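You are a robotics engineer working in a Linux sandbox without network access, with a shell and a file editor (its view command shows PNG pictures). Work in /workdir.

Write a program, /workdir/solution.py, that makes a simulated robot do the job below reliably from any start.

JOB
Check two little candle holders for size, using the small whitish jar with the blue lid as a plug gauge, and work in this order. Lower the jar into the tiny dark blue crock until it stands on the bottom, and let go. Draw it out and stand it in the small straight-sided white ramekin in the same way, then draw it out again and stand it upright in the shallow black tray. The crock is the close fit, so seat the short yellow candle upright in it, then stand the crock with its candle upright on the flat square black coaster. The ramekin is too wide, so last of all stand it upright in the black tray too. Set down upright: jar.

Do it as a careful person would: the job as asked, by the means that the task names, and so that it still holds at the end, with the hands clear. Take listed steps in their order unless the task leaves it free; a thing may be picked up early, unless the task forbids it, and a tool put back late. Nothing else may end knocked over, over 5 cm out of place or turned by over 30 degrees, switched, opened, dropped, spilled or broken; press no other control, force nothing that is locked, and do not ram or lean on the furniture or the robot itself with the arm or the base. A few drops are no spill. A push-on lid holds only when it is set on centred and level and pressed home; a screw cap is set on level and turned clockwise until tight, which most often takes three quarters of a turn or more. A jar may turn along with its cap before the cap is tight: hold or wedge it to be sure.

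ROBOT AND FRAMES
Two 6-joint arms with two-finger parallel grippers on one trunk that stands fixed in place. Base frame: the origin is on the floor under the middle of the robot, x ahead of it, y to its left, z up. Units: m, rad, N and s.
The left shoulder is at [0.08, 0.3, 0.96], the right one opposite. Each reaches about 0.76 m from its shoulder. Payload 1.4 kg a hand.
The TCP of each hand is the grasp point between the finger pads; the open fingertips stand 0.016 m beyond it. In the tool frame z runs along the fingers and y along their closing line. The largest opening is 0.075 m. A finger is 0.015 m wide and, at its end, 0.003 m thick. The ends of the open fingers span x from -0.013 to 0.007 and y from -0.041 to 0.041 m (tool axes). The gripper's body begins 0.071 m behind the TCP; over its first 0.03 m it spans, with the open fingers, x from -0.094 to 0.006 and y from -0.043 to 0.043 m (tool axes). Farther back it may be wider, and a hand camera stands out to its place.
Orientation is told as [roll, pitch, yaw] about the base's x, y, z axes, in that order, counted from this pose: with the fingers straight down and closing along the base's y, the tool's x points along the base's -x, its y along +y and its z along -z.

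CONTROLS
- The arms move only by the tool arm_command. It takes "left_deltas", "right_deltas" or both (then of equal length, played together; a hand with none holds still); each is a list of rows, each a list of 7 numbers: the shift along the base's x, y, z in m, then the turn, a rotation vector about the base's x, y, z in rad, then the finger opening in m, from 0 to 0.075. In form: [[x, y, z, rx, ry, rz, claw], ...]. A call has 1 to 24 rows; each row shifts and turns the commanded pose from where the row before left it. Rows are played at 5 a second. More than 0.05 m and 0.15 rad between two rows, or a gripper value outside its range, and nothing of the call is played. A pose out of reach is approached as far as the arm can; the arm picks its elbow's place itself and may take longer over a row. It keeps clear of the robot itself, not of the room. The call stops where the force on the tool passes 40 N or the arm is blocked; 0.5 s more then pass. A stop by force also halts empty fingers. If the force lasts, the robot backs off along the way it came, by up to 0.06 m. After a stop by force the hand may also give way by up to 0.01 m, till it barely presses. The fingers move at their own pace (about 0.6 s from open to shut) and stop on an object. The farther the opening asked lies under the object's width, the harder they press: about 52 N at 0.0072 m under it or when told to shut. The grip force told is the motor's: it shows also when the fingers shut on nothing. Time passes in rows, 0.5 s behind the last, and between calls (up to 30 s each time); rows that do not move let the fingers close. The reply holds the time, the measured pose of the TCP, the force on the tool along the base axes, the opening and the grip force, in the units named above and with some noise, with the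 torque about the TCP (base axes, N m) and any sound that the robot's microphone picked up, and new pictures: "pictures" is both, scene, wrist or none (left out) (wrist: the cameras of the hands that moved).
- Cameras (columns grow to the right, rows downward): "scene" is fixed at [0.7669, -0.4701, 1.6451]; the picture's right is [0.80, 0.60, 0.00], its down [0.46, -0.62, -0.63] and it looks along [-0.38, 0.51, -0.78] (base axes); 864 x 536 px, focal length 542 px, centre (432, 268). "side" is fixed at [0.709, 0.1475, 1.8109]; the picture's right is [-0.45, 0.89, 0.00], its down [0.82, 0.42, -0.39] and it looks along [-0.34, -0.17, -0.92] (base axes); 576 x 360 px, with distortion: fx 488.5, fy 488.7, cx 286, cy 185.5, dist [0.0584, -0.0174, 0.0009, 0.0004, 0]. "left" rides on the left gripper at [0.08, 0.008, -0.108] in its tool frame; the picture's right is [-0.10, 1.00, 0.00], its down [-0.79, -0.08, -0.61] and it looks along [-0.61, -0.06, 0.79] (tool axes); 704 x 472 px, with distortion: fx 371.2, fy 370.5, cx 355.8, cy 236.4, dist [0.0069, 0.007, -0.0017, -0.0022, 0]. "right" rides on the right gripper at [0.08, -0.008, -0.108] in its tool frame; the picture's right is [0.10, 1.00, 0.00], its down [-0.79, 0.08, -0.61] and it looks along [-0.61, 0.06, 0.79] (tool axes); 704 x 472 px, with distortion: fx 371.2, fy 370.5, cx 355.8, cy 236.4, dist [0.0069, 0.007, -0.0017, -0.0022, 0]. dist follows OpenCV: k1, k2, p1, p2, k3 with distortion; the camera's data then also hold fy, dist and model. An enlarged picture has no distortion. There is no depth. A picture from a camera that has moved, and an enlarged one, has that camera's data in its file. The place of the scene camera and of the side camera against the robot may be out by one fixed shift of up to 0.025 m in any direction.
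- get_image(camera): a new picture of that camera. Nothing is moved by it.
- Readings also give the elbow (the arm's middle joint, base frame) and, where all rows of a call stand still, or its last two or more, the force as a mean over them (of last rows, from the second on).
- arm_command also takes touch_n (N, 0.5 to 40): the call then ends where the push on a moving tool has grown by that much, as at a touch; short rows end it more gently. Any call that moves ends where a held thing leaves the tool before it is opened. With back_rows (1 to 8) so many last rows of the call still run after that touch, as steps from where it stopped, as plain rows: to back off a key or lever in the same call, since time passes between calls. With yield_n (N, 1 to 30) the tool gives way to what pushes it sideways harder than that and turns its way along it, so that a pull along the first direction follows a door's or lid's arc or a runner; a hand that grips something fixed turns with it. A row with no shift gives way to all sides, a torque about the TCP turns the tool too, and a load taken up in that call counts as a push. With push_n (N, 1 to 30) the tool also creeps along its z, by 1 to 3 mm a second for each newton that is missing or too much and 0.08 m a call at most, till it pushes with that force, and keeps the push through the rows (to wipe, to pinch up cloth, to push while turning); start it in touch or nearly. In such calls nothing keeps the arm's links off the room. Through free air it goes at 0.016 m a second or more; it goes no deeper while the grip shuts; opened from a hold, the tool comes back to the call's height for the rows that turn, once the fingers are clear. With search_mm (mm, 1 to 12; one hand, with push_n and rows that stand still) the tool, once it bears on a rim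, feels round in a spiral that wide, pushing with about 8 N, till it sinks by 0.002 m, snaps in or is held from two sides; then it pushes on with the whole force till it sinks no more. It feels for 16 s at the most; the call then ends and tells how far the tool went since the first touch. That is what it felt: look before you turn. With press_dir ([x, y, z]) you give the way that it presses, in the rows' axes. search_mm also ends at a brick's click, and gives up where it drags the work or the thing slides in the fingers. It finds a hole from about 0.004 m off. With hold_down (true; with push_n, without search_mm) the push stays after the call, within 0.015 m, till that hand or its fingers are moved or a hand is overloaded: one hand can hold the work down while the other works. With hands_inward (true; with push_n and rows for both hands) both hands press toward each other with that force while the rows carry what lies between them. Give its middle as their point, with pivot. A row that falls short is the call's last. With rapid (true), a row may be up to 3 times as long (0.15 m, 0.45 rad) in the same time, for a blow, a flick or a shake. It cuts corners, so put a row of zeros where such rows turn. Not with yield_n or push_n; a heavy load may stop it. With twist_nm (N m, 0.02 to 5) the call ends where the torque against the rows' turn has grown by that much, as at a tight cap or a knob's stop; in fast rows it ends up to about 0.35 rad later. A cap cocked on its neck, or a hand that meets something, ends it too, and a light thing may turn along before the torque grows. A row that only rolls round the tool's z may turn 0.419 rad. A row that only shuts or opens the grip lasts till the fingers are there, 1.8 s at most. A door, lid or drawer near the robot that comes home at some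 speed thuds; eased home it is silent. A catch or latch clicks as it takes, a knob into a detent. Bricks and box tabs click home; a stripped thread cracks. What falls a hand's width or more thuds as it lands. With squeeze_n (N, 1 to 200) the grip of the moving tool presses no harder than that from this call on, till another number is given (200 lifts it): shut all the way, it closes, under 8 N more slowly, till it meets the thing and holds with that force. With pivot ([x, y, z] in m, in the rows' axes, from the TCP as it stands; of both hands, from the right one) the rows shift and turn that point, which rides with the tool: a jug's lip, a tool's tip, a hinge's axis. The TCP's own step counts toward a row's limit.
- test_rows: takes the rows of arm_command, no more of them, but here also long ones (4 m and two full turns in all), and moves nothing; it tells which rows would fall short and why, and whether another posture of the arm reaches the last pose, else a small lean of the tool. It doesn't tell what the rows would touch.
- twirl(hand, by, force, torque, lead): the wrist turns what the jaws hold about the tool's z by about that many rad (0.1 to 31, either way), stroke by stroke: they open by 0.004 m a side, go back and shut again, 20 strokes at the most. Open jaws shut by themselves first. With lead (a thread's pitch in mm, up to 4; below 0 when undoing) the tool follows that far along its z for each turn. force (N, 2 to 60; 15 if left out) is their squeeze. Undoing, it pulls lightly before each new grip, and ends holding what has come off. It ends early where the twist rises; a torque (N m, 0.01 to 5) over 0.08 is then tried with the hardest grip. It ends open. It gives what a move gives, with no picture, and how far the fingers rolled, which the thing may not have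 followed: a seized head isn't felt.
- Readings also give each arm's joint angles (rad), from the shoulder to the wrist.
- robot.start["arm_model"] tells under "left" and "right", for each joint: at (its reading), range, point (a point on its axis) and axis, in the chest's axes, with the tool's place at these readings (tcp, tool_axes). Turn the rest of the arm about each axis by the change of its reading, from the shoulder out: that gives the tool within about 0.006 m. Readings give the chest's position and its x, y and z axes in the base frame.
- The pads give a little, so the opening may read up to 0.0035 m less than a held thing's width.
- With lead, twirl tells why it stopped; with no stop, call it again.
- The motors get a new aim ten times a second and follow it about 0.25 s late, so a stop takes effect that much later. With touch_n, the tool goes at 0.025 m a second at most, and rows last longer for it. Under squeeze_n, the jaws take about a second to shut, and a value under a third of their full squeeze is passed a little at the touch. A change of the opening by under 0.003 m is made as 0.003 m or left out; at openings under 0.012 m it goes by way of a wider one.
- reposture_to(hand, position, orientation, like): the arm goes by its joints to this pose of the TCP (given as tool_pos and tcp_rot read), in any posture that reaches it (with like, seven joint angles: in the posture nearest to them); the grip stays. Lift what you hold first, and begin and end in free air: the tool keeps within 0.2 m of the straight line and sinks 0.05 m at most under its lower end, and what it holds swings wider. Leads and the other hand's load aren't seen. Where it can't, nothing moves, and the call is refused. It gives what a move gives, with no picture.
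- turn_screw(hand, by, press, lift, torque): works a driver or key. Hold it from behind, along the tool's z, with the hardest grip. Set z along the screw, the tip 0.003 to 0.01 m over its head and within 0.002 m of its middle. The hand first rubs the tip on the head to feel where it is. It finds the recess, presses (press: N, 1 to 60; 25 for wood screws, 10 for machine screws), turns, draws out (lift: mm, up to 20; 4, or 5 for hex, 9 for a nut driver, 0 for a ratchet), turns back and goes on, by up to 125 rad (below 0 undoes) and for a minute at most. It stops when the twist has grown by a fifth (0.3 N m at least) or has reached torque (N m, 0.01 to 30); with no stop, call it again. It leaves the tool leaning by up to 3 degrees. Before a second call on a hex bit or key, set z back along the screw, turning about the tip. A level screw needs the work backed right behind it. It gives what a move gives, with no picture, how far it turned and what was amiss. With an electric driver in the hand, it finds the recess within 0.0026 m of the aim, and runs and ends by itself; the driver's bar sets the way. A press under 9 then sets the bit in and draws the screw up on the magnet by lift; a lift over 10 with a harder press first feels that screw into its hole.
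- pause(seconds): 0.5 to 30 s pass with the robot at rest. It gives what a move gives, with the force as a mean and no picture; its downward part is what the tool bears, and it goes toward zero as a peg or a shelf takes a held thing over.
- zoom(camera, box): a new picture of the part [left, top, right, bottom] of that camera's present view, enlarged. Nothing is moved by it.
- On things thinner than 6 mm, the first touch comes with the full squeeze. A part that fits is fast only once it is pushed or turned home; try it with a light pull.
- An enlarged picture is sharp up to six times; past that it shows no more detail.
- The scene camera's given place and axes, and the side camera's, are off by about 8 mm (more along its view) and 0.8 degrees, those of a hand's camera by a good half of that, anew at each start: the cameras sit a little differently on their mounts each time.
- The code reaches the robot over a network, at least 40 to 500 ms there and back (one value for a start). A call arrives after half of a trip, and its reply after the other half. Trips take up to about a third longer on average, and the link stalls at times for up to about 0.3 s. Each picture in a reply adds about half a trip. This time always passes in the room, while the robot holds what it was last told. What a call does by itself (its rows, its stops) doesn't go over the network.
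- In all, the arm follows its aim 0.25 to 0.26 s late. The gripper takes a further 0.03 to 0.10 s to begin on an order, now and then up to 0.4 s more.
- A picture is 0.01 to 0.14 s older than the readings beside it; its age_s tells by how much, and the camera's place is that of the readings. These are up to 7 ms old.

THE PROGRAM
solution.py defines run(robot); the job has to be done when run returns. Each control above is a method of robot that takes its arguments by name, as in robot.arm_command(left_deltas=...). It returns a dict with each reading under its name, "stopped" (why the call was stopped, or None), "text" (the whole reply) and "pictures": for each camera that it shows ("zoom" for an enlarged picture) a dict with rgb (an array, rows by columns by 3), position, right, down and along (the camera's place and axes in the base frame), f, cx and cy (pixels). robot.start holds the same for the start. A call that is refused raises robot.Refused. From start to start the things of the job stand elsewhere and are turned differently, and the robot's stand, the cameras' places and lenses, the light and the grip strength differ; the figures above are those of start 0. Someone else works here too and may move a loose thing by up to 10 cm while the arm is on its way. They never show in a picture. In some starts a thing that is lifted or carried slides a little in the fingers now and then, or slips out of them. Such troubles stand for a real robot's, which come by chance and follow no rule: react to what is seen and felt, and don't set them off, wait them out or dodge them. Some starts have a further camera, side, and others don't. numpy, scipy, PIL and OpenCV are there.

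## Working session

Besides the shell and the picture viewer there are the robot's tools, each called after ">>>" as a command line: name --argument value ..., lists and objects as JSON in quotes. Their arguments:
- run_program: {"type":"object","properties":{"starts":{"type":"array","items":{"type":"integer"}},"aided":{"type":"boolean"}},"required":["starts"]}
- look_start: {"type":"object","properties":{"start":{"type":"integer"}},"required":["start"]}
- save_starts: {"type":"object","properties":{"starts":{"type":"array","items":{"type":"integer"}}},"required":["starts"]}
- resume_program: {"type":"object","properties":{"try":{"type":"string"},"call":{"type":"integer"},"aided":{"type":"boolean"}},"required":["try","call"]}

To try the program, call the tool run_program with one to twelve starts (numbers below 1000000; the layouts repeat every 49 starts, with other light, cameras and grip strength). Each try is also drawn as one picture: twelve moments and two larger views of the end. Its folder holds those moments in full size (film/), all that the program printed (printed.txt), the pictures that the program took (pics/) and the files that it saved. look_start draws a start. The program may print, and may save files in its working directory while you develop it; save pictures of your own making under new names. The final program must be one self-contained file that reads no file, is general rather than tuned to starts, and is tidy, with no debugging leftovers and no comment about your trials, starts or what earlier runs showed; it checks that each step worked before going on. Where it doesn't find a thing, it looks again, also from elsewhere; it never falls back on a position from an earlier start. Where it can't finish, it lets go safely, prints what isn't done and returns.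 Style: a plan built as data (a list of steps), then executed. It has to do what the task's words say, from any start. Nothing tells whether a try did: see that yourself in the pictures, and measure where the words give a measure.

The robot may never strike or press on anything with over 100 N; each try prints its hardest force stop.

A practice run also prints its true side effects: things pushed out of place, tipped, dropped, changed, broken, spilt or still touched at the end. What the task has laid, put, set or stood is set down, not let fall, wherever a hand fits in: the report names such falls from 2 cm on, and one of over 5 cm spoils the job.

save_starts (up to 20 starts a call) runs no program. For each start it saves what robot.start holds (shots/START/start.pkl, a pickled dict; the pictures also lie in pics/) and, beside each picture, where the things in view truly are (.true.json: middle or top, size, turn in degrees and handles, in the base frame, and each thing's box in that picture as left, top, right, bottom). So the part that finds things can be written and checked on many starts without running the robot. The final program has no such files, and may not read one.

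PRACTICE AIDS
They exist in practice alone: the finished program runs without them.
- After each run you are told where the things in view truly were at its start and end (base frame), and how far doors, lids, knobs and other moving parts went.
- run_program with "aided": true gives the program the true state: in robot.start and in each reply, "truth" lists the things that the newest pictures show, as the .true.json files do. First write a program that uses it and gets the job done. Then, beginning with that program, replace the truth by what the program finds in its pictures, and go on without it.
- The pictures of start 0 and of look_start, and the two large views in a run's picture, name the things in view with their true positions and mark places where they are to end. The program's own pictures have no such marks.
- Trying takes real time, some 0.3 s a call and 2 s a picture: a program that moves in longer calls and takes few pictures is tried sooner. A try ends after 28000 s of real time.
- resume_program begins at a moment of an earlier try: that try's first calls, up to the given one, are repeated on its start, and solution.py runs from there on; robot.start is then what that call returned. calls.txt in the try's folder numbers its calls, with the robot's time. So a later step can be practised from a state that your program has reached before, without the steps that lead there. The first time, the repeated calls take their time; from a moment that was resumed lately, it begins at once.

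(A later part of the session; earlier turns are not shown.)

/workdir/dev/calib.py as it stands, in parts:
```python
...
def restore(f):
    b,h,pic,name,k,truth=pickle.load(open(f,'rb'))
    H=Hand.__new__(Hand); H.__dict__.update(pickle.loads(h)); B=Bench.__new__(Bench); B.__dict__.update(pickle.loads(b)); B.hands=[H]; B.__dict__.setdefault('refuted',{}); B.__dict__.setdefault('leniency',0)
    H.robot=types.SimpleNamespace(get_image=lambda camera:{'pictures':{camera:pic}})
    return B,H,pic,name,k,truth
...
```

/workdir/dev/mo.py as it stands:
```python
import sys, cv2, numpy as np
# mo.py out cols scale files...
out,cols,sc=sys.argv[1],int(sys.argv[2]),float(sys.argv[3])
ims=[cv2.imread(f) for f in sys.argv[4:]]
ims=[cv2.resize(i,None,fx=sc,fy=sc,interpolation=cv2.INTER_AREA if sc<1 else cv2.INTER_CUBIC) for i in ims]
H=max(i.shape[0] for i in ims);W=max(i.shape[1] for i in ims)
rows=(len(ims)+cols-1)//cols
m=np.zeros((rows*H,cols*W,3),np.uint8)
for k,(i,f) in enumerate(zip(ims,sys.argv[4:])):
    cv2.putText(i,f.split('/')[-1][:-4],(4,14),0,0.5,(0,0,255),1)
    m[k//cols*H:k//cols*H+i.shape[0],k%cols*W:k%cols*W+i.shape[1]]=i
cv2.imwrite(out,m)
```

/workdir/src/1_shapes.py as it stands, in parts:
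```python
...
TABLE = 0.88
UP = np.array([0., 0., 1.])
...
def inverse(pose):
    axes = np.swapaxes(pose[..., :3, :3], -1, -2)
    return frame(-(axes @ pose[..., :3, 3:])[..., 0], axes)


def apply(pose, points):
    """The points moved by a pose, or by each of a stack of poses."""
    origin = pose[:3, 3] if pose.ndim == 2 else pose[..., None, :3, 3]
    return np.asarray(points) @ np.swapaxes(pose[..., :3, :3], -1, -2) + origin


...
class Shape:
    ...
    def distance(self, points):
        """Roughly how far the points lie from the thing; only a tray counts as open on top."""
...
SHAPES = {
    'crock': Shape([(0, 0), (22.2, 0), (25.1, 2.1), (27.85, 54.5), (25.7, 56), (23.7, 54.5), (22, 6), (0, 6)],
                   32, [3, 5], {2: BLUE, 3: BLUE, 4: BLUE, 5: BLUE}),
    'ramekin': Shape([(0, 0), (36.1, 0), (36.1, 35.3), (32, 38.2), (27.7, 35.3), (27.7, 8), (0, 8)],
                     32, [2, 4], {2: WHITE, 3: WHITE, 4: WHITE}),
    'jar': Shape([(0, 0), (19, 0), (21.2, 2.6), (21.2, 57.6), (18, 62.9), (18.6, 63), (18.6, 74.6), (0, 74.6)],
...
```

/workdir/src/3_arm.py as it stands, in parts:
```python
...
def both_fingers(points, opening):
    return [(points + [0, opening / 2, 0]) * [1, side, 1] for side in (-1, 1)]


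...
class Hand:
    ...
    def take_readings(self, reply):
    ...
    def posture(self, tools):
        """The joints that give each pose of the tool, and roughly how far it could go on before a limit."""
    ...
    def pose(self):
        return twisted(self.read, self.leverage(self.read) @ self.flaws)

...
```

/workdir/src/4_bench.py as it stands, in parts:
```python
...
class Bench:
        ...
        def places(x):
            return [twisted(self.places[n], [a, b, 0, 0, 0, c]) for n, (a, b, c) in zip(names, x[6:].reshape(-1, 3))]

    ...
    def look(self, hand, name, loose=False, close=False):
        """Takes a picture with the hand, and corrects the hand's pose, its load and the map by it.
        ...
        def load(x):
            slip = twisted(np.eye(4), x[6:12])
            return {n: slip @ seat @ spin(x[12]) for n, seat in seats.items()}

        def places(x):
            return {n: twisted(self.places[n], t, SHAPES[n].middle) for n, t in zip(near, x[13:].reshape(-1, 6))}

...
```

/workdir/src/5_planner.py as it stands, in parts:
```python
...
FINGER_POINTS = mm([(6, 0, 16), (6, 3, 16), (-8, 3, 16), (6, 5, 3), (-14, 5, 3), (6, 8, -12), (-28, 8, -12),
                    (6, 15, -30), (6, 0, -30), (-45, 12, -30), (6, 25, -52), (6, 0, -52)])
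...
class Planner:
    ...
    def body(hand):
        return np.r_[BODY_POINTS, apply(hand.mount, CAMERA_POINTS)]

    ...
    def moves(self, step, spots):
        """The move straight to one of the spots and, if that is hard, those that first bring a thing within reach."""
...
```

View /tmp/a.jpg

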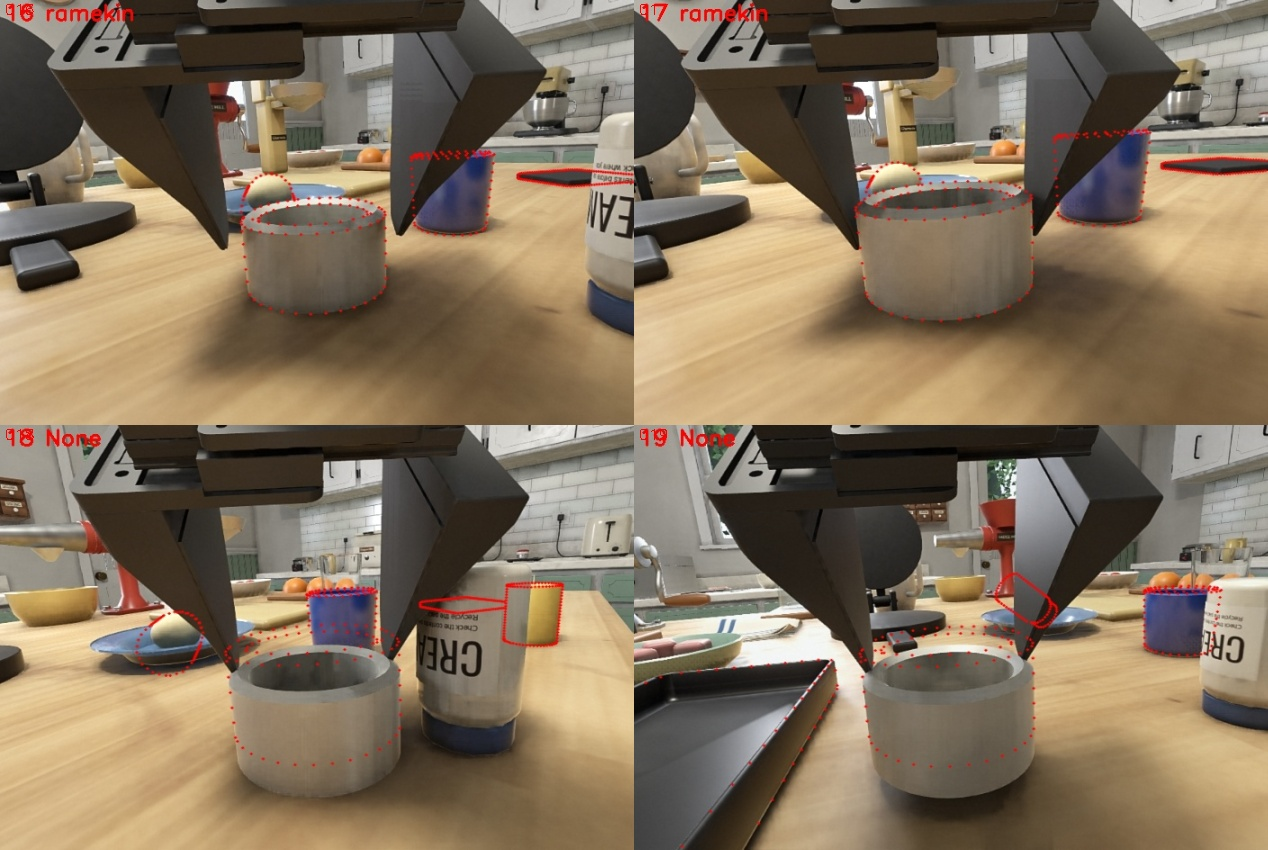

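```bash
cd /workdir; cat dev/calib.py dev/lib.py dev/dw.py dev/tz.py dev/ed.py
```

```text
from lib import *
import types,sys
def restore(f):
    b,h,pic,name,k,truth=pickle.load(open(f,'rb'))
    H=Hand.__new__(Hand); H.__dict__.update(pickle.loads(h)); B=Bench.__new__(Bench); B.__dict__.update(pickle.loads(b)); B.hands=[H]; B.__dict__.setdefault('refuted',{}); B.__dict__.setdefault('leniency',0)
    H.robot=types.SimpleNamespace(get_image=lambda camera:{'pictures':{camera:pic}})
    return B,H,pic,name,k,truth
def true_places(truth): return {n:frame([*t['centre'][:2],t['foot_top_z'][0]],turn([0,0,np.radians(t['yaw'])])) for n,t in truth.items()}
if __name__=='__main__':
    out=[]
    for f in sorted(glob.glob('/workdir/runs/00[79]_start[1-68]/looks/[0-9]*.pkl'))[int(sys.argv[1])::2]:
        B,H,pic,name,k,truth=restore(f)
        try: B.look(H,name)
        except Setback: continue
        last=max(t['call'] for t in truth.values()); T=true_places({n:t for n,t in truth.items() if t['call']==last})
        view=H.view(); cam=H.pose@H.mount
        est={**B.places,**{n:H.pose@s for n,s in H.load.items()}}
        if name not in T: continue
        # relative poses as fitted, with the true heights and offsets for reference
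        out.append((f,cam,est,T,list(H.load),name))
    pickle.dump(out,open('/tmp/cal%s.pkl'%sys.argv[1],'wb'))
import glob, pickle, json, numpy as np
exec(''.join(open(f).read() for f in sorted(glob.glob('/workdir/src/[0-9]_*.py'))))
NAME={'miniature jar':'jar','miniature blue crock':'crock','ramekin':'ramekin','votive candle':'candle','slate coaster':'coaster','black drip tray':'tray'}
def load(i): return pickle.load(open(f'/workdir/shots/{i}/start.pkl','rb'))
def places(truth):
    return {NAME[a['name']]:frame([*a['centre'][:2],a['foot_top_z'][0]],turn([0,0,np.radians(a['yaw'])])) for a in truth if a['name'] in NAME and 'centre' in a}
def start_truth(i):
    P={}
    for f in glob.glob(f'/workdir/shots/{i}/pics/*.true.json'): P.update(places(json.load(open(f))['things']))
    return P
def draw(view,rgb,items):
    im=rgb[...,::-1].copy(); im[view.blocked>0]=im[view.blocked>0]//2+np.uint8([0,40,0])
    for k in range(len(items)):
        for u in outline(view,items,k,150)[1]:
            if np.abs(u).max()<3000: cv2.circle(im,tuple(np.round(u*16).astype(int)),12,(0,0,255),-1,cv2.LINE_AA,4)
    return im
from lib import *
import sys,types
def restore_w(f):
    b,pic,blocked,camera,names,k,truth,calls=pickle.load(open(f,'rb'))
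    B=Bench.__new__(Bench); B.__dict__.update(pickle.loads(b)); B.hands=[]
    v=View(pic); v.blocked=blocked
    return B,v,pic,camera,names,k,truth,calls
if __name__=='__main__':
    B,v,pic,camera,names,k,truth,calls=restore_w(sys.argv[1])
    for n in B.places:
        it=[(SHAPES[q],inverse(camera)@p) for q,p in B.places.items()]
        q,f=B.examine(v,camera,B.group(n),B.places[n]); print(n,'old',np.round(match(v,it,list(B.places).index(n)),2),'examined %.2f'%q,np.round(twist_between(B.places[n],f)*1000))
    a=draw(v,pic['rgb'],[(SHAPES[q],inverse(camera)@p) for q,p in B.places.items()])
    print(B.watch(v,camera,names,**k))
    b=draw(v,pic['rgb'],[(SHAPES[q],inverse(camera)@p) for q,p in B.places.items()])
    cv2.imwrite('/tmp/d.png',np.hstack([a,b]))
from dw import *
import time,os
jobs=[]
for run in sorted(glob.glob('/workdir/runs/%s/looks/'%sys.argv[2])):
    for w in sorted(glob.glob(run+'w*.pkl')):
        calls=pickle.load(open(w,'rb'))[7]; c=calls+1
        while os.path.exists(run+'z%03d.pkl'%c): jobs.append((w,run+'z%03d.pkl'%c)); c+=1
for w,zf in jobs[int(sys.argv[1])::2]:
    B,v,pic,camera,names,k,truth,calls=restore_w(w); z=pickle.load(open(zf,'rb')); zv=View(z,enlarged=True)
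    ref=np.median([apply(B.places[q],SHAPES[q].middle)[:2]-truth[q]['centre'][:2] for q in B.places if q in truth and q not in B.refuted],0)
    ray=B.camera[:3,:3]@np.r_[(zv.size/2-zv.centre)/zv.focal,1]; lead=frame(B.camera[:3,3]+ray*(TABLE+0.025-B.camera[2,3])/ray[2])
    for n in [n for n in B.refuted if n in B.places and n not in YAWS and B.carrier(n)==n or n=='jar' and n in B.refuted and n in B.places]:
        t=time.time(); B.refuted[n]=[]; s=B.sightings(zv,B.camera,n,B.around(lead,0.12)); L=[]
        for q,p in s:
            if all(not alike(p,o) for _,o in L): L.append((q,p))
        print(zf[14:].replace('/looks',''),n,'true',truth[n]['tilt'],'%.0fs'%(time.time()-t),*['| %.2f tilt%.0f err%s'%(q,np.degrees(lean(p)),np.round((apply(p,SHAPES[n].middle)[:2]-truth[n]['centre'][:2]-ref)*1000).astype(int)) for q,p in L[:3]],flush=True)
S,V,A,B,P,W=['/workdir/src/%s.py'%n for n in ('1_shapes','2_vision','3_arm','4_bench','5_planner','6_work')]
def sub(f,a,b,n=1):
    s=open(f).read(); assert s.count(a)==n,(f,a,s.count(a)); open(f,'w').write(s.replace(a,b))
def span(f,a,b,new):
    s=open(f).read(); assert s.count(a)==1,(a,s.count(a)); i=s.index(a); j=s.index(b,i+1) if b else len(s); open(f,'w').write(s[:i]+new+s[j:])
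```

```bash
cd /workdir; sed -n '/^HUNT c177/,/^SETBACK c226/p' runs/029_start50/dbg.txt | cut -c1-200
```

```text
HUNT c177 jar 0.90 [550 -141 902] [-0.18 -0.98 0.03] true [548 -135 901] 90
W14 c177 unseen [] moved ['jar[-15 -24]'] maperr ram[4 -7] cro[0 -8] can[2 -5] tra[5 -6] coa[0 -8] jar[2 -6] jar axis[-0.18 -0.98 0.03] truetilt 90
MOVE right jar > None [525 -175 880] tilt -50 effort 4.4 
  c178 t358 r n24 d[281.2 224.5 -74.3] got[280.1 220.8 -73.2] F[-5 2 -2] o75.1 g0 
  c179 t360 r n8 d[106.6 99.6 -26.6] got[109.4 99.3 -25.3] F[4 -0 2] o75.1 g0 
W15 c180 unseen [] moved [] maperr ram[4 -7] cro[0 -8] can[2 -5] tra[5 -6] coa[0 -8] jar[2 -6] jar axis[-0.18 -0.98 0.03] truetilt 90
L23 c181 r jar: ram 0.94/0.7 cro 0.84/1.0 can 0.82/0.7 tra 0.82/0.6 coa 0.98/0.3 jar 0.85/1.0 | jump[2.1 -1.4 -0.2][0.2 -0.1 -0.1] z20.8 lean89.7 0.5s 
  c182 t364 r n4 d[1.2 32.4 -28.4] got[0.7 33.3 -26.9] F[3 0 2] o75.1 g0 
  c183 t365 r n1 d[0.6 5.5 -6.8] got[-0.3 5.7 -11.9] F[7 -0 1] o75.1 g0 
  c184 t366 r n1 d[0.9 -0.2 5.1] got[0.5 -0.1 2.8] F[9 -1 0] o75.1 g0 
  c185 t367 r n1 d[0.4 -0.1 2.3] got[0.1 -0.2 -0.2] F[-2 1 -2] o75.1 g0 
  c186 t368 r n1 d[0.3 0.1 2.5] got[1.2 0.0 2.6] F[3 -0 -1] o75.1 g0 
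L24 c187 r jar: ram 0.83/0.5 cro 0.79/0.7 can 0.80/0.6 tra 0.73/0.6 coa 0.96/0.3 jar 0.85/1.0 | jump[0.1 0.6 -0.8][-0.1 0.1 0.0] z21.0 lean89.8 0.5s 
  c188 t370 r n2 d[2.4 16.8 -10.0] got[1.2 16.0 -0.5] F[-1 -1 0] o75.1 g0 
  c189 t372 r n2 d[2.2 8.0 -13.8] got[1.7 8.6 -8.6] F[-3 -0 1] o75.1 g0 
  c190 t373 r n1 d[0.5 -0.6 -5.2] got[1.3 0.4 -9.7] F[-9 -1 -2] o75.1 g0 
  c191 t374 r n1 d[-0.8 -1.1 4.5] got[1.0 -1.0 0.9] F[1 -1 0] o75.1 g0 
  c192 t375 r n1 d[-1.8 -0.1 3.6] got[-2.8 -1.3 -0.8] F[-6 1 -2] o75.1 g0 
L25 c193 r jar: ram 0.84/0.4 cro 0.73/0.5 can 0.88/0.5 tra 0.76/0.6 coa 0.94/0.3 jar 0.66/1.0 | jump[-0.3 1.1 0.2][-0.1 -0.0 -0.0] z21.6 lean90.0 0.5s 
  c194 t377 r n1 d[0.6 -0.3 2.3] got[0.3 0.5 1.2] F[6 0 0] o75.1 g0 
  c195 t378 r n1 d[0.5 -0.3 3.7] got[0.3 0.9 2.3] F[6 1 0] o75.1 g0 
  c196 t379 r n1 d[0.3 -1.2 1.4] got[-0.8 0.2 0.3] F[6 -0 1] o75.1 g0 
  c197 t380 r n1 d[1.1 -1.4 1.1] got[0.8 -1.2 2.7] F[5 -0 -0] o75.1 g0 
  c198 t382 r n1 d[0.3 -0.2 -1.6] got[-0.2 -0.2 -0.8] F[-4 -0 -1] o75.1 g0 
  c199 t385 r n6 d[0.0 0.0 0.0] got[-0.4 0.1 1.2] F[5 1 -0] o41.0 g33 
  c200 t386 r n2 d[0.0 -0.0 15.0] got[-1.3 -1.6 13.5] F[2 0 -1] o41.0 g32 
  c201 t388 r n1 d[1.3 1.6 6.0] got[2.4 0.9 9.7] F[-10 0 -4] o41.0 g33 
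  c202 t393 r n20 d[15.6 -17.2 35.1] got[15.7 -18.1 33.2] F[-8 -7 -3] o41.0 g32 
W16 c203 unseen ['coaster'] moved [] maperr ram[4 -8] cro[1 -10] can[2 -5] tra[4 -6] coa[0 -6]
L26 c204 r None: jar 0.72/0.7 ram 0.90/0.4 cro 0.78/1.0 can 0.00/0.0 coa 0.96/0.8 | jump[0.9 3.4 0.5][-0.5 0.5 0.1] slip[2.4 -0.1 -2.1] lean1.8 0.3s 
  c205 t396 r n2 d[-18.1 -0.4 -15.1] got[-11.9 3.6 -4.3] F[-1 -3 0] o41.0 g32 
  c206 t397 r n2 d[-11.7 -3.9 -15.7] got[-5.6 -0.3 0.8] F[5 4 7] o41.0 g32 
  c207 t398 r n2 d[-6.1 -3.6 -16.5] got[-2.4 -0.9 -0.6] F[6 6 10] o41.0 g32 
  c208 t400 r n4 d[9.3 6.1 32.3] got[-7.8 -2.4 -12.2] F[-5 -3 -3] o41.0 g32 
SETBACK c208 the right hand was held up
  c209 t405 r n20 d[0.0 0.0 0.0] got[1.6 1.3 6.0] F[-2 -2 -0] o41.0 g32 
W17 c210 unseen ['candle', 'coaster'] moved [] maperr ram[4 -9] cro[2 -9] can[-5 -7] tra[4 -6] coa[-0 -7]
  c211 t412 l n20 d[118.0 -85.9 1.8] got[119.1 -79.7 4.4] F[-2 0 -0] o75.1 g0 
  c212 t417 r n20 d[0.0 0.0 0.0] got[-0.8 1.1 -10.1] F[2 3 -1] o41.0 g33 
W18 c213 unseen ['candle', 'coaster'] moved [] maperr ram[4 -9] cro[2 -9] can[-5 -7] tra[4 -6] coa[-0 -7]
  c214 t423 l n20 d[43.5 -147.7 -2.6] got[46.5 -148.9 -2.5] F[4 -1 4] o75.1 g0 
  c215 t428 r n20 d[0.0 0.0 0.0] got[1.4 -0.4 3.2] F[4 3 -2] o41.0 g32 
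W19 c216 unseen ['candle', 'coaster'] moved [] maperr ram[4 -9] cro[2 -9] can[-5 -7] tra[4 -6] coa[-0 -7]
  c217 t434 l n20 d[-165.2 233.0 -0.1] got[-167.5 236.1 -0.4] F[2 3 3] o75.1 g0 
  c218 t440 r n20 d[0.0 0.0 0.0] got[-0.3 -0.5 2.7] F[-1 0 -1] o41.0 g32 
  c219 t445 l n20 d[179.4 -139.7 -19.0] got[176.6 -142.9 -21.8] F[-6 -2 -4] o75.1 g0 
W20 c220 unseen ['candle', 'coaster'] moved [] maperr ram[4 -9] cro[2 -9] can[-5 -7] tra[4 -6] coa[-0 -7]
  c221 t450 l n20 d[10.0 -164.3 2.7] got[11.8 -163.8 4.5] F[-0 0 -1] o75.1 g0 
W21 c222 unseen ['candle', 'coaster'] moved [] maperr ram[4 -9] cro[2 -9] can[-5 -7] tra[4 -6] coa[-0 -7]
  c223 t457 l n20 d[-91.9 -141.2 -1.7] got[-93.0 -142.7 -4.4] F[-2 3 -3] o75.1 g0 
W22 c224 unseen ['candle', 'coaster'] moved [] maperr ram[4 -9] cro[2 -9] can[-5 -7] tra[4 -6] coa[-0 -7]
  c225 t464 l n24 d[34.0 384.6 -7.9] got[31.7 381.9 -8.7] F[2 1 1] o75.1 g0 
  c226 t466 l n8 d[-127.1 61.5 29.7] got[-122.0 65.9 35.1] F[2 2 3] o75.1 g0 
SETBACK c226 the candle is not where it should be
```

```bash
cd /workdir; cat > dev/mv.py <<'E'
import pickle,sys,numpy as np
f=open(sys.argv[1]+'/moves.pkl','rb'); st=pickle.load(f); a,b=int(sys.argv[2]),int(sys.argv[3])
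print(np.round(st['arm_model']['left']['range'],2).tolist())
while True:
    try: c,h,rows,kw,r=pickle.load(f)
    except EOFError: break
    if a<=c<=b: print(c,h[0],np.round(r[h+'_joint angles'],2),np.round(np.array(r[h+'_tool_pos'])*1000),np.round(r[h+'_tcp_rot'],2),np.round(r[h+'_ft_force']),np.round(r[h+'_moment'],1),np.round(rows[:,3:6].sum(0),2))
E
python dev/mv.py runs/029_start50 199 212; R=runs/029_start50/looks; python dev/mo.py /tmp/a.jpg 2 0.9 $R/025.jpg $R/026.jpg runs/029_start50/film/0[78]*.png; ls runs/029_start50/film
```

```text
[[-2.58, 3.02], [-1.54, 2.06], [0.0, 0.0], [0.03, 3.05], [-1.54, 1.54], [0.03, 3.11], [-2.06, 2.06]]
199 r [ 0.15  0.78  0.    1.08  1.01  0.87 -1.14] [ 544. -150.  912.] [ 0.02 -0.74  1.38] [ 5.  1. -0.] [-0.  0. -0.] [0. 0. 0.]
200 r [ 0.14  0.78  0.    1.02  1.08  0.87 -1.14] [ 543. -152.  926.] [ 0.03 -0.74  1.37] [ 2.  0. -1.] [0. 0. 0.] [-0. -0. -0.]
201 r [ 0.15  0.78  0.    0.98  1.1   0.87 -1.14] [ 545. -151.  936.] [ 0.02 -0.74  1.38] [-10.   0.  -4.] [ 0.1 -0.1  0. ] [ 0.   -0.01 -0.  ]
202 r [ 0.55  0.77  0.    1.13  1.04  2.35 -1.81] [ 561. -169.  969.] [-0.03  0.8   2.26] [-8. -7. -3.] [0.1 0.  0. ] [-1.52 -0.52  0.67]
205 r [ 0.57  0.72  0.    1.26  0.94  2.39 -1.77] [ 549. -165.  965.] [-0.11  0.83  2.19] [-1. -3.  0.] [ 0.3  0.4 -0. ] [-0.   -0.02 -0.01]
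206 r [ 0.58  0.69  0.    1.31  0.91  2.39 -1.74] [ 544. -166.  965.] [-0.15  0.84  2.16] [5. 4. 7.] [ 0.5  0.7 -0.2] [-0.01  0.03 -0.01]
207 r [ 0.58  0.68  0.    1.33  0.9   2.4  -1.74] [ 541. -167.  965.] [-0.14  0.84  2.16] [ 6.  6. 10.] [ 0.8  0.9 -0.3] [-0.02  0.06  0.  ]
208 r [ 0.58  0.75  0.    1.23  1.09  2.36 -1.74] [ 533. -169.  953.] [0.07 0.79 2.32] [-5. -3. -3.] [-0.  -0.1  0. ] [0. 0. 0.]
209 r [ 0.58  0.75  0.    1.2   1.12  2.35 -1.74] [ 535. -168.  959.] [0.06 0.78 2.31] [-2. -2. -0.] [-0.1 -0.   0. ] [-0. -0.  0.]
211 l [-0.63 -0.35  0.    1.83  1.13  1.57 -0.01] [ 263.  448. 1059.] [ 0.   -0.52  0.62] [-2.  0. -0.] [ 0.1 -0.1 -0. ] [ 0.01 -0.01 -0.61]
212 r [ 0.58  0.77  0.    1.2   1.11  2.35 -1.74] [ 534. -167.  948.] [0.08 0.78 2.33] [ 2.  3. -1.] [-0.  0.  0.] [-0. -0.  0.]
00_0s.png
01_50s.png
02_82s.png
03_128s.png
04_185s.png
05_268s.png
06_342s.png
07_417s.png
08_481s.png
09_552s.png
10_631s.png
11_708s.png
```

View /tmp/a.jpg

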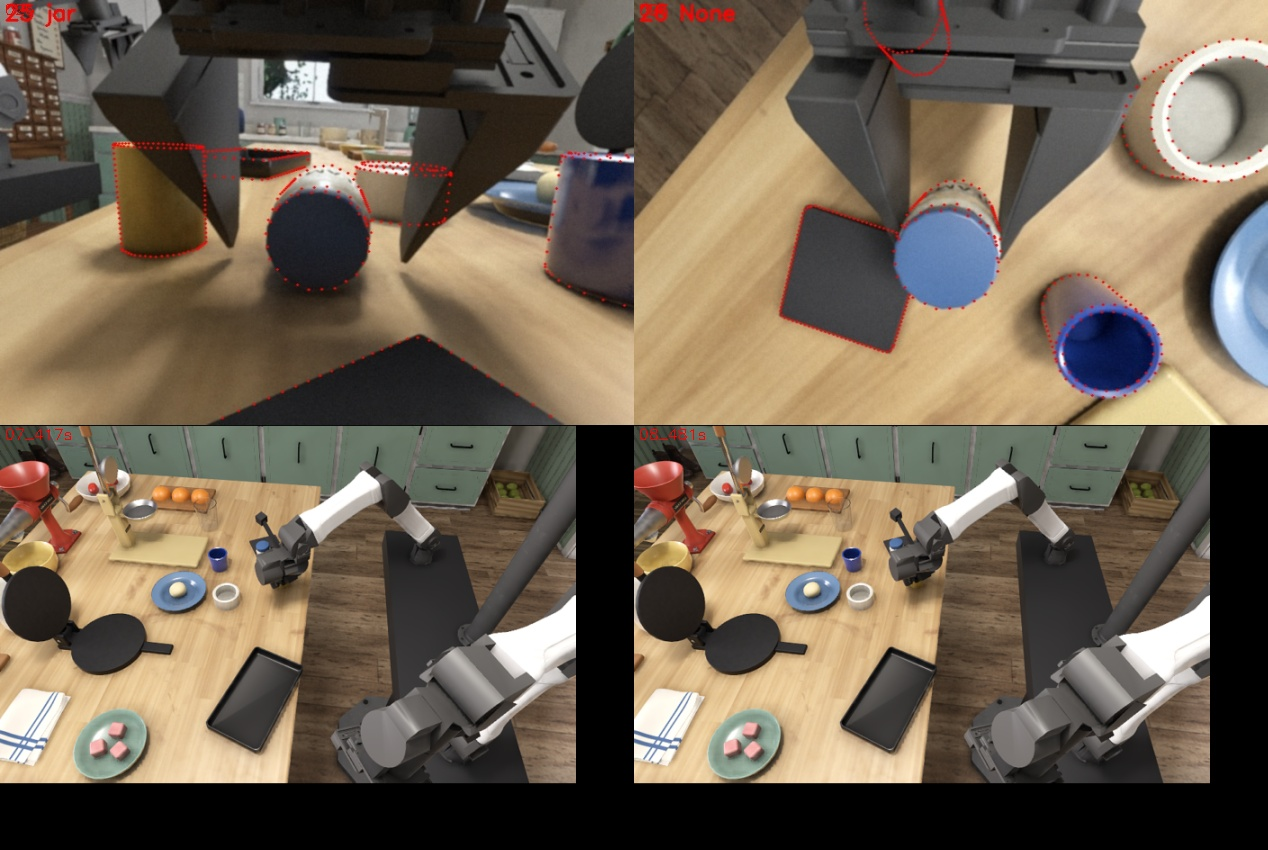

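```bash
cd /workdir/dev; cat > /tmp/t.py <<'E'
import sys; sys.path.insert(0,'/workdir/dev')
from calib import *
def moves(run):
    f=open('/workdir/runs/%s/moves.pkl'%run,'rb'); pickle.load(f); out={}
    while True:
        try: c,h,rows,kw,r=pickle.load(f); out[c]=r
        except EOFError: return out
def probe(run,look,calls):
    B,H,pic,name,k,truth=restore('/workdir/runs/%s/looks/%03d.pkl'%(run,look))
    try: B.look(H,name,**k)
    except Setback as e: print(e)
    M=moves(run); P=Planner(B,[H])
    for c in calls:
        H.take_readings(M[c]); print('c',c,'tool z',H.pose[:3,2].round(2),'x',H.pose[:3,0].round(2),'spare %.3f'%H.posture(H.read).spare)
        for n,p in B.places.items():
            g=apply(inverse(H.pose)@p,SHAPES[n].grid.reshape(-1,3)); d=np.linalg.norm(g-[-.044,0,-.09],axis=1)
            hull=np.r_[P.body(H),*both_fingers(FINGER_POINTS,H.opening)]
            dd=SHAPES[n].distance(apply(inverse(p)@H.pose,hull))
            if dd.min()<0.04: print('  ',n,'nearest to body axis',(g[d.argmin()]*1000).round(),'top centre',(apply(inverse(H.pose)@p,UP*SHAPES[n].height)*1000).round(),'clear %.0f'%(dd.min()*1000),(hull[dd.argmin()]*1000).round())
        print('   table clear',(apply(H.pose,hull)[:,2].min()-TABLE).round(3),(hull[apply(H.pose,hull)[:,2].argmin()]*1000).round())
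if __name__=='__main__': probe(sys.argv[1],int(sys.argv[2]),map(int,sys.argv[3:]))
E
cp /tmp/t.py probe.py; python probe.py 029_start50 26 202 205 206 207 208; cd ..; sed -n '/^HUNT c132/,$p' runs/029_start55/dbg.txt | cut -c1-190
```

```text
c 202 tool z [ 0.48 -0.57 -0.67] x [ 0.45 -0.5   0.74] spare 0.019
   candle nearest to body axis [-97.  14. -41.] top centre [-99.  34. -42.] clear 23 [-94.  43. -70.]
   table clear 0.071 [-94. -43. -70.]
c 205 tool z [ 0.51 -0.57 -0.64] x [ 0.4  -0.5   0.77] spare 0.023
   candle nearest to body axis [-91.  12. -47.] top centre [-86.  30. -41.] clear 16 [-94.  43. -70.]
   table clear 0.061 [-94.  43. -70.]
c 206 tool z [ 0.53 -0.57 -0.63] x [ 0.37 -0.52  0.77] spare 0.025
   candle nearest to body axis [-89.   9. -45.] top centre [-83.  27. -39.] clear 18 [-94.  43. -70.]
   table clear 0.06 [-94.  43. -70.]
c 207 tool z [ 0.52 -0.57 -0.63] x [ 0.37 -0.51  0.77] spare 0.026
   candle nearest to body axis [-88.   7. -44.] top centre [-82.  25. -38.] clear 20 [-94.  43. -70.]
   table clear 0.06 [-94.  43. -70.]
c 208 tool z [ 0.43 -0.6  -0.67] x [ 0.49 -0.47  0.74] spare 0.025
   candle nearest to body axis [-86.   1. -51.] top centre [-75.  13. -38.] clear 19 [-94.   0. -70.]
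   table clear 0.052 [-94. -43. -70.]
HUNT c132 jar 0.70 [515 -101 921] [0.36 -0.45 0.82] true [507 -112 920] 37
W12 c132 unseen [] moved ['jar[1 0]'] maperr ram[7 13] cro[4 13] can[5 12] tra[8 10] coa[6 12] jar[8 11] jar axis[0.36 -0.45 0.82] truetilt 37
MOVE right jar > None [500 -75 880] tilt 50 effort 2.1 
  c133 t257 r n24 d[214.9 271.0 -46.2] got[212.8 268.9 -45.4] F[-4 -2 -3] o74.5 g0 
  c134 t260 r n12 d[95.9 148.4 -24.8] got[98.4 146.9 -22.0] F[-6 -4 -4] o74.5 g0 
W13 c135 unseen [] moved [] maperr ram[7 13] cro[4 13] can[5 12] tra[8 10] coa[6 12] jar[8 11] jar axis[0.36 -0.45 0.82] truetilt 37
L15 c136 r jar: ram 0.83/0.4 cro 0.86/0.7 can 0.79/0.9 coa 0.98/0.7 jar 0.89/1.0 | jump[2.0 3.2 0.8][-0.1 -0.5 -0.2] z10.5 lean35.9 0.4s 
  c137 t262 r n4 d[25.3 -0.6 -29.0] got[23.7 1.6 -28.2] F[-8 -2 -4] o74.5 g0 
  c138 t263 r n1 d[7.0 -2.6 -6.4] got[6.9 -1.8 -2.7] F[-11 -3 -2] o74.5 g0 
  c139 t264 r n1 d[0.1 -0.8 -3.7] got[0.7 -0.2 0.2] F[-5 -1 1] o74.5 g0 
  c140 t265 r n1 d[-0.6 -0.6 -3.9] got[-0.1 0.0 -0.3] F[-5 -1 2] o74.5 g0 
  c141 t266 r n1 d[-0.5 -0.6 -3.6] got[2.7 1.2 -0.4] F[-8 -3 1] o74.5 g0 
L16 c142 r jar: ram 0.84/0.2 cro 0.84/0.6 can 0.21/0.9 coa 0.81/0.6 jar 0.87/1.0 | jump[-0.4 0.7 0.8][0.3 -0.0 0.2] z10.2 lean37.2 0.4s 
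  c143 t267 r n2 d[16.6 -1.2 -14.6] got[19.0 -0.8 -26.8] F[-1 0 1] o74.5 g0 
  c144 t268 r n1 d[3.5 -0.9 7.6] got[-1.5 -4.2 5.6] F[-12 -3 -4] o74.5 g0 
  c145 t269 r n1 d[5.0 3.3 2.0] got[3.6 1.5 1.5] F[-6 -1 -2] o74.5 g0 
  c146 t270 r n1 d[1.4 1.9 0.5] got[3.4 1.8 0.8] F[1 0 0] o74.5 g0 
  c147 t270 r n1 d[-2.0 0.1 -0.3] got[-1.3 1.0 -0.6] F[-7 -2 -2] o74.5 g0 
L17 c148 r jar: cro 0.82/0.6 can 0.13/1.0 coa 0.85/0.6 jar 0.90/1.0 | jump[0.2 -1.8 -0.0][-0.0 0.0 -0.1] z10.5 lean37.6 0.3s 
  c149 t272 r n1 d[-1.2 1.3 0.5] got[-0.6 1.3 0.6] F[1 -0 0] o74.5 g0 
  c150 t272 r n1 d[-0.7 -0.8 0.3] got[-0.2 0.2 -0.1] F[2 1 2] o74.5 g0 
  c151 t273 r n1 d[-0.5 -1.0 0.4] got[-2.1 -1.5 0.7] F[2 1 1] o74.5 g0 
  c152 t274 r n1 d[1.6 0.5 -0.3] got[0.7 1.1 -0.1] F[-5 -2 -1] o74.5 g0 
  c153 t275 r n1 d[0.9 -0.6 -0.2] got[1.0 -1.2 0.0] F[-1 -0 0] o74.5 g0 
  c154 t278 r n6 d[0.0 0.0 0.0] got[0.8 0.2 -1.4] F[1 1 1] o41.0 g35 
  c155 t279 r n2 d[0.2 0.0 15.0] got[-2.2 -1.6 11.7] F[-9 -3 -5] o41.0 g36 
  c156 t280 r n1 d[2.5 1.7 9.4] got[2.0 1.6 9.2] F[1 0 -1] o41.0 g35 
  c157 t284 r n20 d[-41.1 9.6 -1.4] got[-37.4 20.8 8.5] F[4 3 3] o36.4 g34 
W14 c158 unseen ['candle'] moved [] maperr ram[7 10] cro[5 12] can[0 21] tra[8 10] coa[5 13]
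SETBACK c159 the jar is not where it should be
L18 c159 r None: jar 0.03/0.6 ram 0.91/0.5 cro 0.94/0.8 can 0.03/0.3 tra 0.89/0.6 | jump[0.3 -0.8 0.2][-0.0 -0.1 0.2] slip[0.0 0.0 0.0] lean2.1 0.4s FAIL the jar is not where it should be
  c160 t290 r n20 d[-79.7 57.3 9.8] got[-76.1 45.1 0.8] F[4 1 -1] o36.4 g34 
W15 c161 unseen ['candle'] moved [] maperr ram[7 10] cro[5 12] can[0 21] tra[8 10] coa[5 13]
  c162 t296 l n20 d[119.6 -87.6 3.1] got[123.4 -82.1 8.2] F[3 2 2] o74.9 g0 
  c163 t301 r n20 d[21.8 36.5 9.2] got[12.1 34.8 5.2] F[-6 -4 -3] o36.4 g33 
W16 c164 unseen ['candle'] moved [] maperr ram[7 10] cro[5 12] can[0 21] tra[8 10] coa[5 13]
  c165 t306 l n20 d[40.8 -147.0 -5.1] got[42.4 -149.0 -5.2] F[2 1 2] o74.9 g0 
  c166 t311 r n20 d[35.5 76.1 3.9] got[36.1 74.6 3.6] F[-4 -3 -3] o36.4 g33 
W17 c167 unseen ['candle'] moved [] maperr ram[7 10] cro[5 12] can[0 21] tra[8 10] coa[5 13]
  c168 t317 l n24 d[-82.0 216.6 -3.3] got[-86.7 213.4 -6.2] F[2 1 1] o74.9 g0 
  c169 t319 l n8 d[-81.9 17.1 3.4] got[-79.8 20.4 5.7] F[0 1 0] o74.9 g0 
  c170 t324 r n20 d[-51.4 -97.7 0.4] got[-48.5 -92.2 -0.3] F[4 4 -0] o36.4 g34 
  c171 t329 l n20 d[179.8 -136.6 -18.7] got[178.0 -139.4 -20.5] F[-3 0 -1] o74.9 g0 
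W18 c172 unseen ['candle'] moved [] maperr ram[7 10] cro[5 12] can[0 21] tra[8 10] coa[5 13]
  c173 t334 l n20 d[9.2 -165.1 1.2] got[8.6 -164.2 1.3] F[-2 2 -2] o74.9 g0 
W19 c174 unseen ['candle'] moved [] maperr ram[7 10] cro[5 12] can[0 21] tra[8 10] coa[5 13]
  c175 t340 l n20 d[-89.4 -141.1 0.2] got[-89.3 -140.4 -0.7] F[1 -1 1] o74.9 g0 
W20 c176 unseen ['candle'] moved [] maperr ram[7 10] cro[5 12] can[0 21] tra[8 10] coa[5 13]
  c177 t346 l n24 d[62.0 308.6 9.0] got[62.5 307.3 9.5] F[-1 -0 -2] o74.9 g0 
  c178 t349 l n12 d[-156.1 136.0 11.1] got[-154.4 138.6 12.7] F[2 0 1] o74.9 g0 
SETBACK c178 the candle is not where it should be
HUNT c180 candle 0.97 [464 -154 900] [-0.93 -0.37 -0.01] true [458 -166 900] 90
W21 c180 unseen [] moved ['candle[29 -1]'] maperr ram[7 10] cro[5 12] can[6 12] tra[8 10] coa[5 13] candle axis[-0.93 -0.37 -0.01] truetilt 90
MOVE right jar > None [425 25 880] tilt 48 effort 0.0 
  c181 t361 r n20 d[18.1 14.4 -17.1] got[15.9 13.4 -7.5] F[-5 -2 -1] o36.0 g33 
W22 c182 unseen [] moved [] maperr ram[7 10] cro[5 12] can[6 12] tra[8 10] coa[5 13] candle axis[-0.93 -0.37 -0.01] truetilt 90
L19 c183 r None: jar 0.08/0.6 ram 0.93/1.0 tra 0.71/0.6 | jump[-0.0 -1.4 -0.2][-0.4 -0.3 -0.1] slip[-6.8 -0.9 -1.6] lean1.8 0.3s 
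  c184 t363 r n2 d[2.5 11.2 -17.6] got[3.6 15.0 -0.9] F[-6 -4 4] o36.0 g32 
  c185 t364 r n2 d[0.2 1.3 -23.1] got[5.1 14.4 -2.6] F[-2 -1 8] o36.0 g32 
  c186 t365 r n3 d[-4.9 -13.1 -20.5] got[1.2 3.2 -1.9] F[-3 1 10] o36.0 g32 
  c187 t367 r n4 d[10.1 29.3 40.0] got[4.6 8.3 -0.1] F[-7 -4 -1] o36.0 g31 
SETBACK c187 the right hand was held up
  c188 t372 r n20 d[-36.6 -82.8 7.9] got[-30.2 -89.1 -1.5] F[4 1 1] o36.0 g32 
HUNT c190 candle 0.98 [464 -154 900] [-0.93 -0.37 -0.00] true [458 -166 900] 90
W23 c190 unseen [] moved ['candle[-0 0]'] maperr ram[7 11] cro[5 12] can[6 12] tra[8 10] coa[5 13] candle axis[-0.93 -0.37 -0.00] truetilt 90
SETBACK c190 no hand can move the jar
  c191 t378 r n7 d[-0.3 -0.1 -35.0] got[10.7 7.1 -9.6] F[1 -0 6] o36.0 g31 
  c192 t379 r n4 d[0.0 0.0 0.0] got[-14.6 -9.7 -24.3] F[1 1 2] o74.9 g0 
  c193 t382 r n9 d[-29.1 -22.9 69.3] got[-32.6 -23.2 60.4] F[3 1 -1] o74.9 g0 
  c194 t387 r n24 d[-86.3 -294.0 46.5] got[-90.3 -296.2 42.1] F[-1 1 -3] o74.9 g0 
  c195 t390 r n12 d[-127.0 -142.1 23.8] got[-125.6 -142.0 25.6] F[2 0 -0] o74.9 g0 
HUNT c197 candle 0.98 [464 -154 900] [-0.93 -0.37 -0.01] true [458 -166 900] 90
HUNT c198 jar 0.97 [411 -44 902] [0.81 0.59 0.02] true [404 -56 901] 90
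W24 c198 unseen [] moved ['candle[0 -0]', 'jar[-39 -19]'] maperr ram[7 11] cro[5 12] can[6 12] tra[8 10] coa[5 13] jar[7 12] jar axis[0.81 0.59 0.02] truetilt 90 candle axis[-0.93 -0.37 -0.0
MOVE left jar > None [400 75 880] tilt 110 effort 19.4 LYING
  c199 t420 l n24 d[178.5 -256.4 -35.8] got[179.3 -260.0 -37.8] F[1 1 -0] o74.9 g0 
  c200 t424 l n16 d[-46.2 -228.0 4.1] got[-49.9 -223.6 2.7] F[-4 5 -4] o74.9 g0 
W25 c201 unseen [] moved [] maperr ram[7 11] cro[5 12] can[6 12] tra[8 10] coa[5 13] jar[7 12] jar axis[0.81 0.59 0.02] truetilt 90 candle axis[-0.93 -0.37 -0.01] truetilt 90
L20 c202 l None: ram 0.94/0.9 cro 0.76/0.6 can 0.91/1.0 tra 1.00/0.1 coa 0.93/0.7 jar 0.94/1.0 | jump[-0.2 0.5 9.0][-2.4 -1.9 -0.9] 1.7s 
MOVE right jar > None [400 75 880] tilt 130 effort 17.8 LYING
  c203 t450 l n24 d[-18.2 365.8 17.1] got[-15.1 362.2 19.6] F[2 -1 -0] o74.9 g0 
  c204 t453 l n10 d[-115.0 103.2 9.9] got[-117.2 101.4 8.1] F[1 -2 -3] o74.9 g0 
  c205 t458 r n24 d[187.3 256.5 -63.8] got[186.5 256.0 -58.9] F[-1 -2 0] o74.9 g0 
  c206 t461 r n12 d[31.6 189.0 -37.7] got[30.2 184.3 -41.9] F[-1 0 2] o74.9 g0 
W26 c207 unseen [] moved [] maperr ram[7 10] cro[6 12] can[6 11] tra[8 12] coa[6 12] jar[5 11] jar axis[0.78 0.62 0.00] truetilt 90 candle axis[-0.92 -0.39 0.01] truetilt 90
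L21 c208 r jar: ram 0.95/1.0 cro 0.80/0.9 can 0.90/1.0 tra 0.67/0.8 jar 0.91/1.0 | jump[-1.3 1.5 2.2][0.1 -0.4 -0.0] z19.5 lean88.4 0.4s 
  c209 t464 r n4 d[26.8 23.2 -29.8] got[25.0 24.1 -29.4] F[-3 -3 -1] o74.9 g0 
  c210 t464 r n1 d[6.7 4.4 -4.7] got[8.1 4.9 -4.0] F[0 -2 -0] o74.9 g0 
  c211 t465 r n1 d[-1.4 -0.5 -0.7] got[-0.1 0.3 0.0] F[-2 -0 0] o74.9 g0 
  c212 t466 r n1 d[-1.3 -0.7 -0.7] got[-0.2 0.2 0.1] F[1 0 2] o74.9 g0 
  c213 t467 r n1 d[-1.1 -0.9 -0.8] got[-0.2 0.4 0.0] F[1 1 1] o74.9 g0 
L22 c214 r jar: ram 0.89/0.9 cro 0.92/0.6 can 0.78/0.6 tra 0.64/0.8 jar 0.28/1.0 | jump[0.6 -0.0 0.1][-0.1 0.0 0.0] z21.7 lean89.8 0.3s 
  c215 t468 r n2 d[12.2 8.7 -10.3] got[8.8 5.8 -12.5] F[-4 -3 -0] o74.9 g0 
  c216 t469 r n1 d[8.9 6.8 -2.0] got[11.0 7.9 0.4] F[-4 -3 -1] o74.9 g0 
  c217 t470 r n1 d[-2.1 -1.1 -2.4] got[-0.2 0.1 0.0] F[-1 0 1] o74.9 g0 
  c218 t471 r n1 d[-1.9 -1.2 -2.4] got[-0.8 0.5 -1.1] F[0 0 1] o74.9 g0 
  c219 t472 r n1 d[-1.1 -1.7 -1.3] got[-1.7 -2.1 -2.8] F[2 1 1] o74.9 g0 
L23 c220 r jar: ram 0.76/0.8 cro 0.79/0.5 can 0.88/0.3 tra 0.75/0.5 jar 0.82/1.0 | jump[-0.1 0.2 0.4][-0.1 0.0 -0.1] z21.3 lean89.7 0.3s 
  c221 t473 r n1 d[0.9 -0.1 0.8] got[-0.1 -0.7 -0.9] F[1 0 1] o74.9 g0 
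  c222 t474 r n1 d[1.4 0.1 1.8] got[0.1 -0.1 -0.1] F[-1 -2 -1] o74.9 g0 
  c223 t474 r n1 d[1.3 0.2 1.9] got[1.6 0.1 0.9] F[0 -1 0] o74.9 g0 
  c224 t477 r n6 d[0.0 0.0 0.0] got[0.3 0.0 -0.1] F[1 0 1] o41.0 g35 
  c225 t478 r n2 d[0.1 0.1 15.0] got[-5.6 -4.9 1.8] F[0 1 -4] o41.0 g35 
  c226 t480 r n2 d[5.8 5.0 14.7] got[6.9 6.1 15.9] F[-1 -1 -4] o41.0 g34 
  c227 t484 r n20 d[-16.9 91.7 7.4] got[-16.2 92.0 16.4] F[-4 -1 -3] o41.0 g35 
W27 c228 unseen [] moved [] maperr ram[7 11] cro[6 10] can[6 11] tra[8 13] coa[6 12] candle axis[-0.93 -0.36 -0.01] truetilt 90
L24 c229 r None: jar 0.77/0.7 ram 0.92/0.5 tra 0.70/0.5 | jump[1.3 1.4 -0.7][-0.4 -0.1 -0.0] slip[-0.2 -0.0 0.6] lean89.4 0.2s 
  c230 t486 r n2 d[-1.1 9.1 -10.5] got[-1.6 5.0 -11.2] F[-4 -4 -2] o41.0 g35 
  c231 t487 r n1 d[-0.1 10.2 -4.9] got[-0.5 11.7 -4.1] F[-5 -6 -2] o41.0 g35 
  c232 t488 r n1 d[0.4 -1.4 -0.8] got[1.1 -0.9 -0.4] F[-3 -3 -1] o41.0 g35 
L25 c233 r None: jar 0.79/0.7 ram 0.91/0.4 tra 0.71/0.6 | jump[1.1 0.1 0.0][-0.1 -0.1 -0.1] slip[0.1 -0.1 -0.6] lean89.6 0.2s 
  c234 t489 r n1 d[-0.8 6.6 -2.5] got[-0.8 7.0 -3.1] F[-4 -5 -3] o41.0 g35 
  c235 t490 r n1 d[-0.7 7.3 -1.6] got[-0.5 6.4 -2.2] F[-4 -4 -2] o41.0 g35 
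L26 c236 r None: jar 0.79/0.6 ram 0.90/0.3 tra 0.71/0.6 | jump[0.1 0.7 0.4][-0.0 -0.0 0.0] slip[0.3 -0.0 -0.1] lean90.2 0.2s 
  c237 t491 r n2 d[-0.4 0.5 -6.9] got[1.3 1.8 -2.6] F[-2 -1 -0] o41.0 g35 
  c238 t492 r n2 d[0.0 0.0 -6.0] got[0.9 1.3 -3.7] F[0 -0 0] o41.0 g35 
  c239 t493 r n2 d[0.0 0.0 -6.0] got[0.1 -0.1 -5.3] F[0 1 1] o41.0 g34 
  c240 t494 r n2 d[0.0 0.0 -6.0] got[1.6 1.6 -0.4] F[1 1 4] o41.0 g35 
  c241 t495 r n1 d[0.0 0.0 4.0] got[-0.2 0.2 0.3] F[0 -1 2] o41.0 g35 
  c242 t497 r n4 d[0.0 0.0 0.0] got[0.0 0.1 -0.1] F[-2 -2 0] o74.9 g0 
  c243 t499 r n7 d[-11.6 -53.3 45.2] got[-9.3 -48.9 40.2] F[4 3 1] o74.9 g0 
L27 c244 r jar: ram 0.96/0.5 tra 0.80/0.9 jar 0.86/1.0 | jump[-1.2 2.3 0.8][0.1 -0.1 0.1] z20.5 lean88.7 0.3s 
MOVE left jar > None [400 50 880] tilt 50 effort 5.6 
  c245 t509 r n24 d[-93.7 -367.9 75.6] got[-96.1 -370.2 73.9] F[-0 1 -2] o74.9 g0 
  c246 t513 r n16 d[-147.4 -192.9 35.1] got[-145.8 -191.9 37.1] F[0 3 -4] o74.9 g0 
  c247 t518 l n24 d[210.2 -278.6 -98.9] got[211.2 -275.6 -95.0] F[-1 1 2] o74.9 g0 
  c248 t520 l n6 d[50.4 -85.6 -6.1] got[48.1 -85.9 -8.6] F[-5 0 -1] o74.9 g0 
W28 c249 unseen [] moved [] maperr ram[6 12] cro[6 10] can[6 11] tra[6 12] coa[6 12] jar[6 12] jar axis[0.01 1.00 0.02] truetilt 90 candle axis[-0.93 -0.36 -0.01] truetilt 90
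L28 c250 l jar: ram 0.94/0.7 tra 0.89/0.5 jar 0.92/0.8 | jump[-0.9 8.4 2.2][-0.0 -1.0 0.2] z24.3 lean90.5 0.3s 
  c251 t522 l n5 d[0.9 -39.2 -27.8] got[4.3 -39.3 -24.5] F[1 1 2] o74.9 g0 
  c252 t523 l n1 d[-3.7 -5.7 -8.2] got[-1.0 -5.2 -6.6] F[-1 2 2] o74.9 g0 
  c253 t524 l n1 d[-2.7 -0.5 -1.6] got[-1.4 -1.1 -2.3] F[1 2 2] o74.9 g0 
  c254 t525 l n1 d[-1.3 0.6 0.7] got[-1.6 -0.3 -1.6] F[1 1 -0] o74.9 g0 
  c255 t526 l n1 d[0.3 0.9 2.3] got[-1.4 0.3 0.2] F[2 0 -1] o74.9 g0 
L29 c256 l jar: ram 0.90/0.3 tra 0.49/0.3 jar 0.82/1.0 | jump[-1.7 0.9 -1.1][-0.1 0.1 -0.1] z21.9 lean88.8 0.3s 
  c257 t527 l n2 d[2.6 -17.6 -9.6] got[0.8 -17.5 -2.7] F[2 2 2] o74.9 g0 
  c258 t528 l n2 d[1.8 -6.2 -11.3] got[1.8 -8.3 0.1] F[-0 3 6] o74.9 g0 
  c259 t529 l n1 d[0.0 2.1 -11.4] got[0.9 -0.4 -1.1] F[-5 3 9] o74.9 g0 
  c260 t530 l n1 d[-0.9 2.5 -10.3] got[0.2 -0.1 -0.3] F[-2 3 13] o74.9 g0 
  c261 t531 l n4 d[1.0 -6.8 32.0] got[-0.7 -1.5 -0.6] F[-2 1 -0] o74.9 g0 
SETBACK c261 the left hand was held up
  c262 t537 l n24 d[-165.0 317.0 66.4] got[-169.0 316.1 59.5] F[1 -1 -1] o74.9 g0 
  c263 t540 l n10 d[-92.6 115.9 73.5] got[-91.8 116.5 71.8] F[0 -0 -1] o74.9 g0 
```

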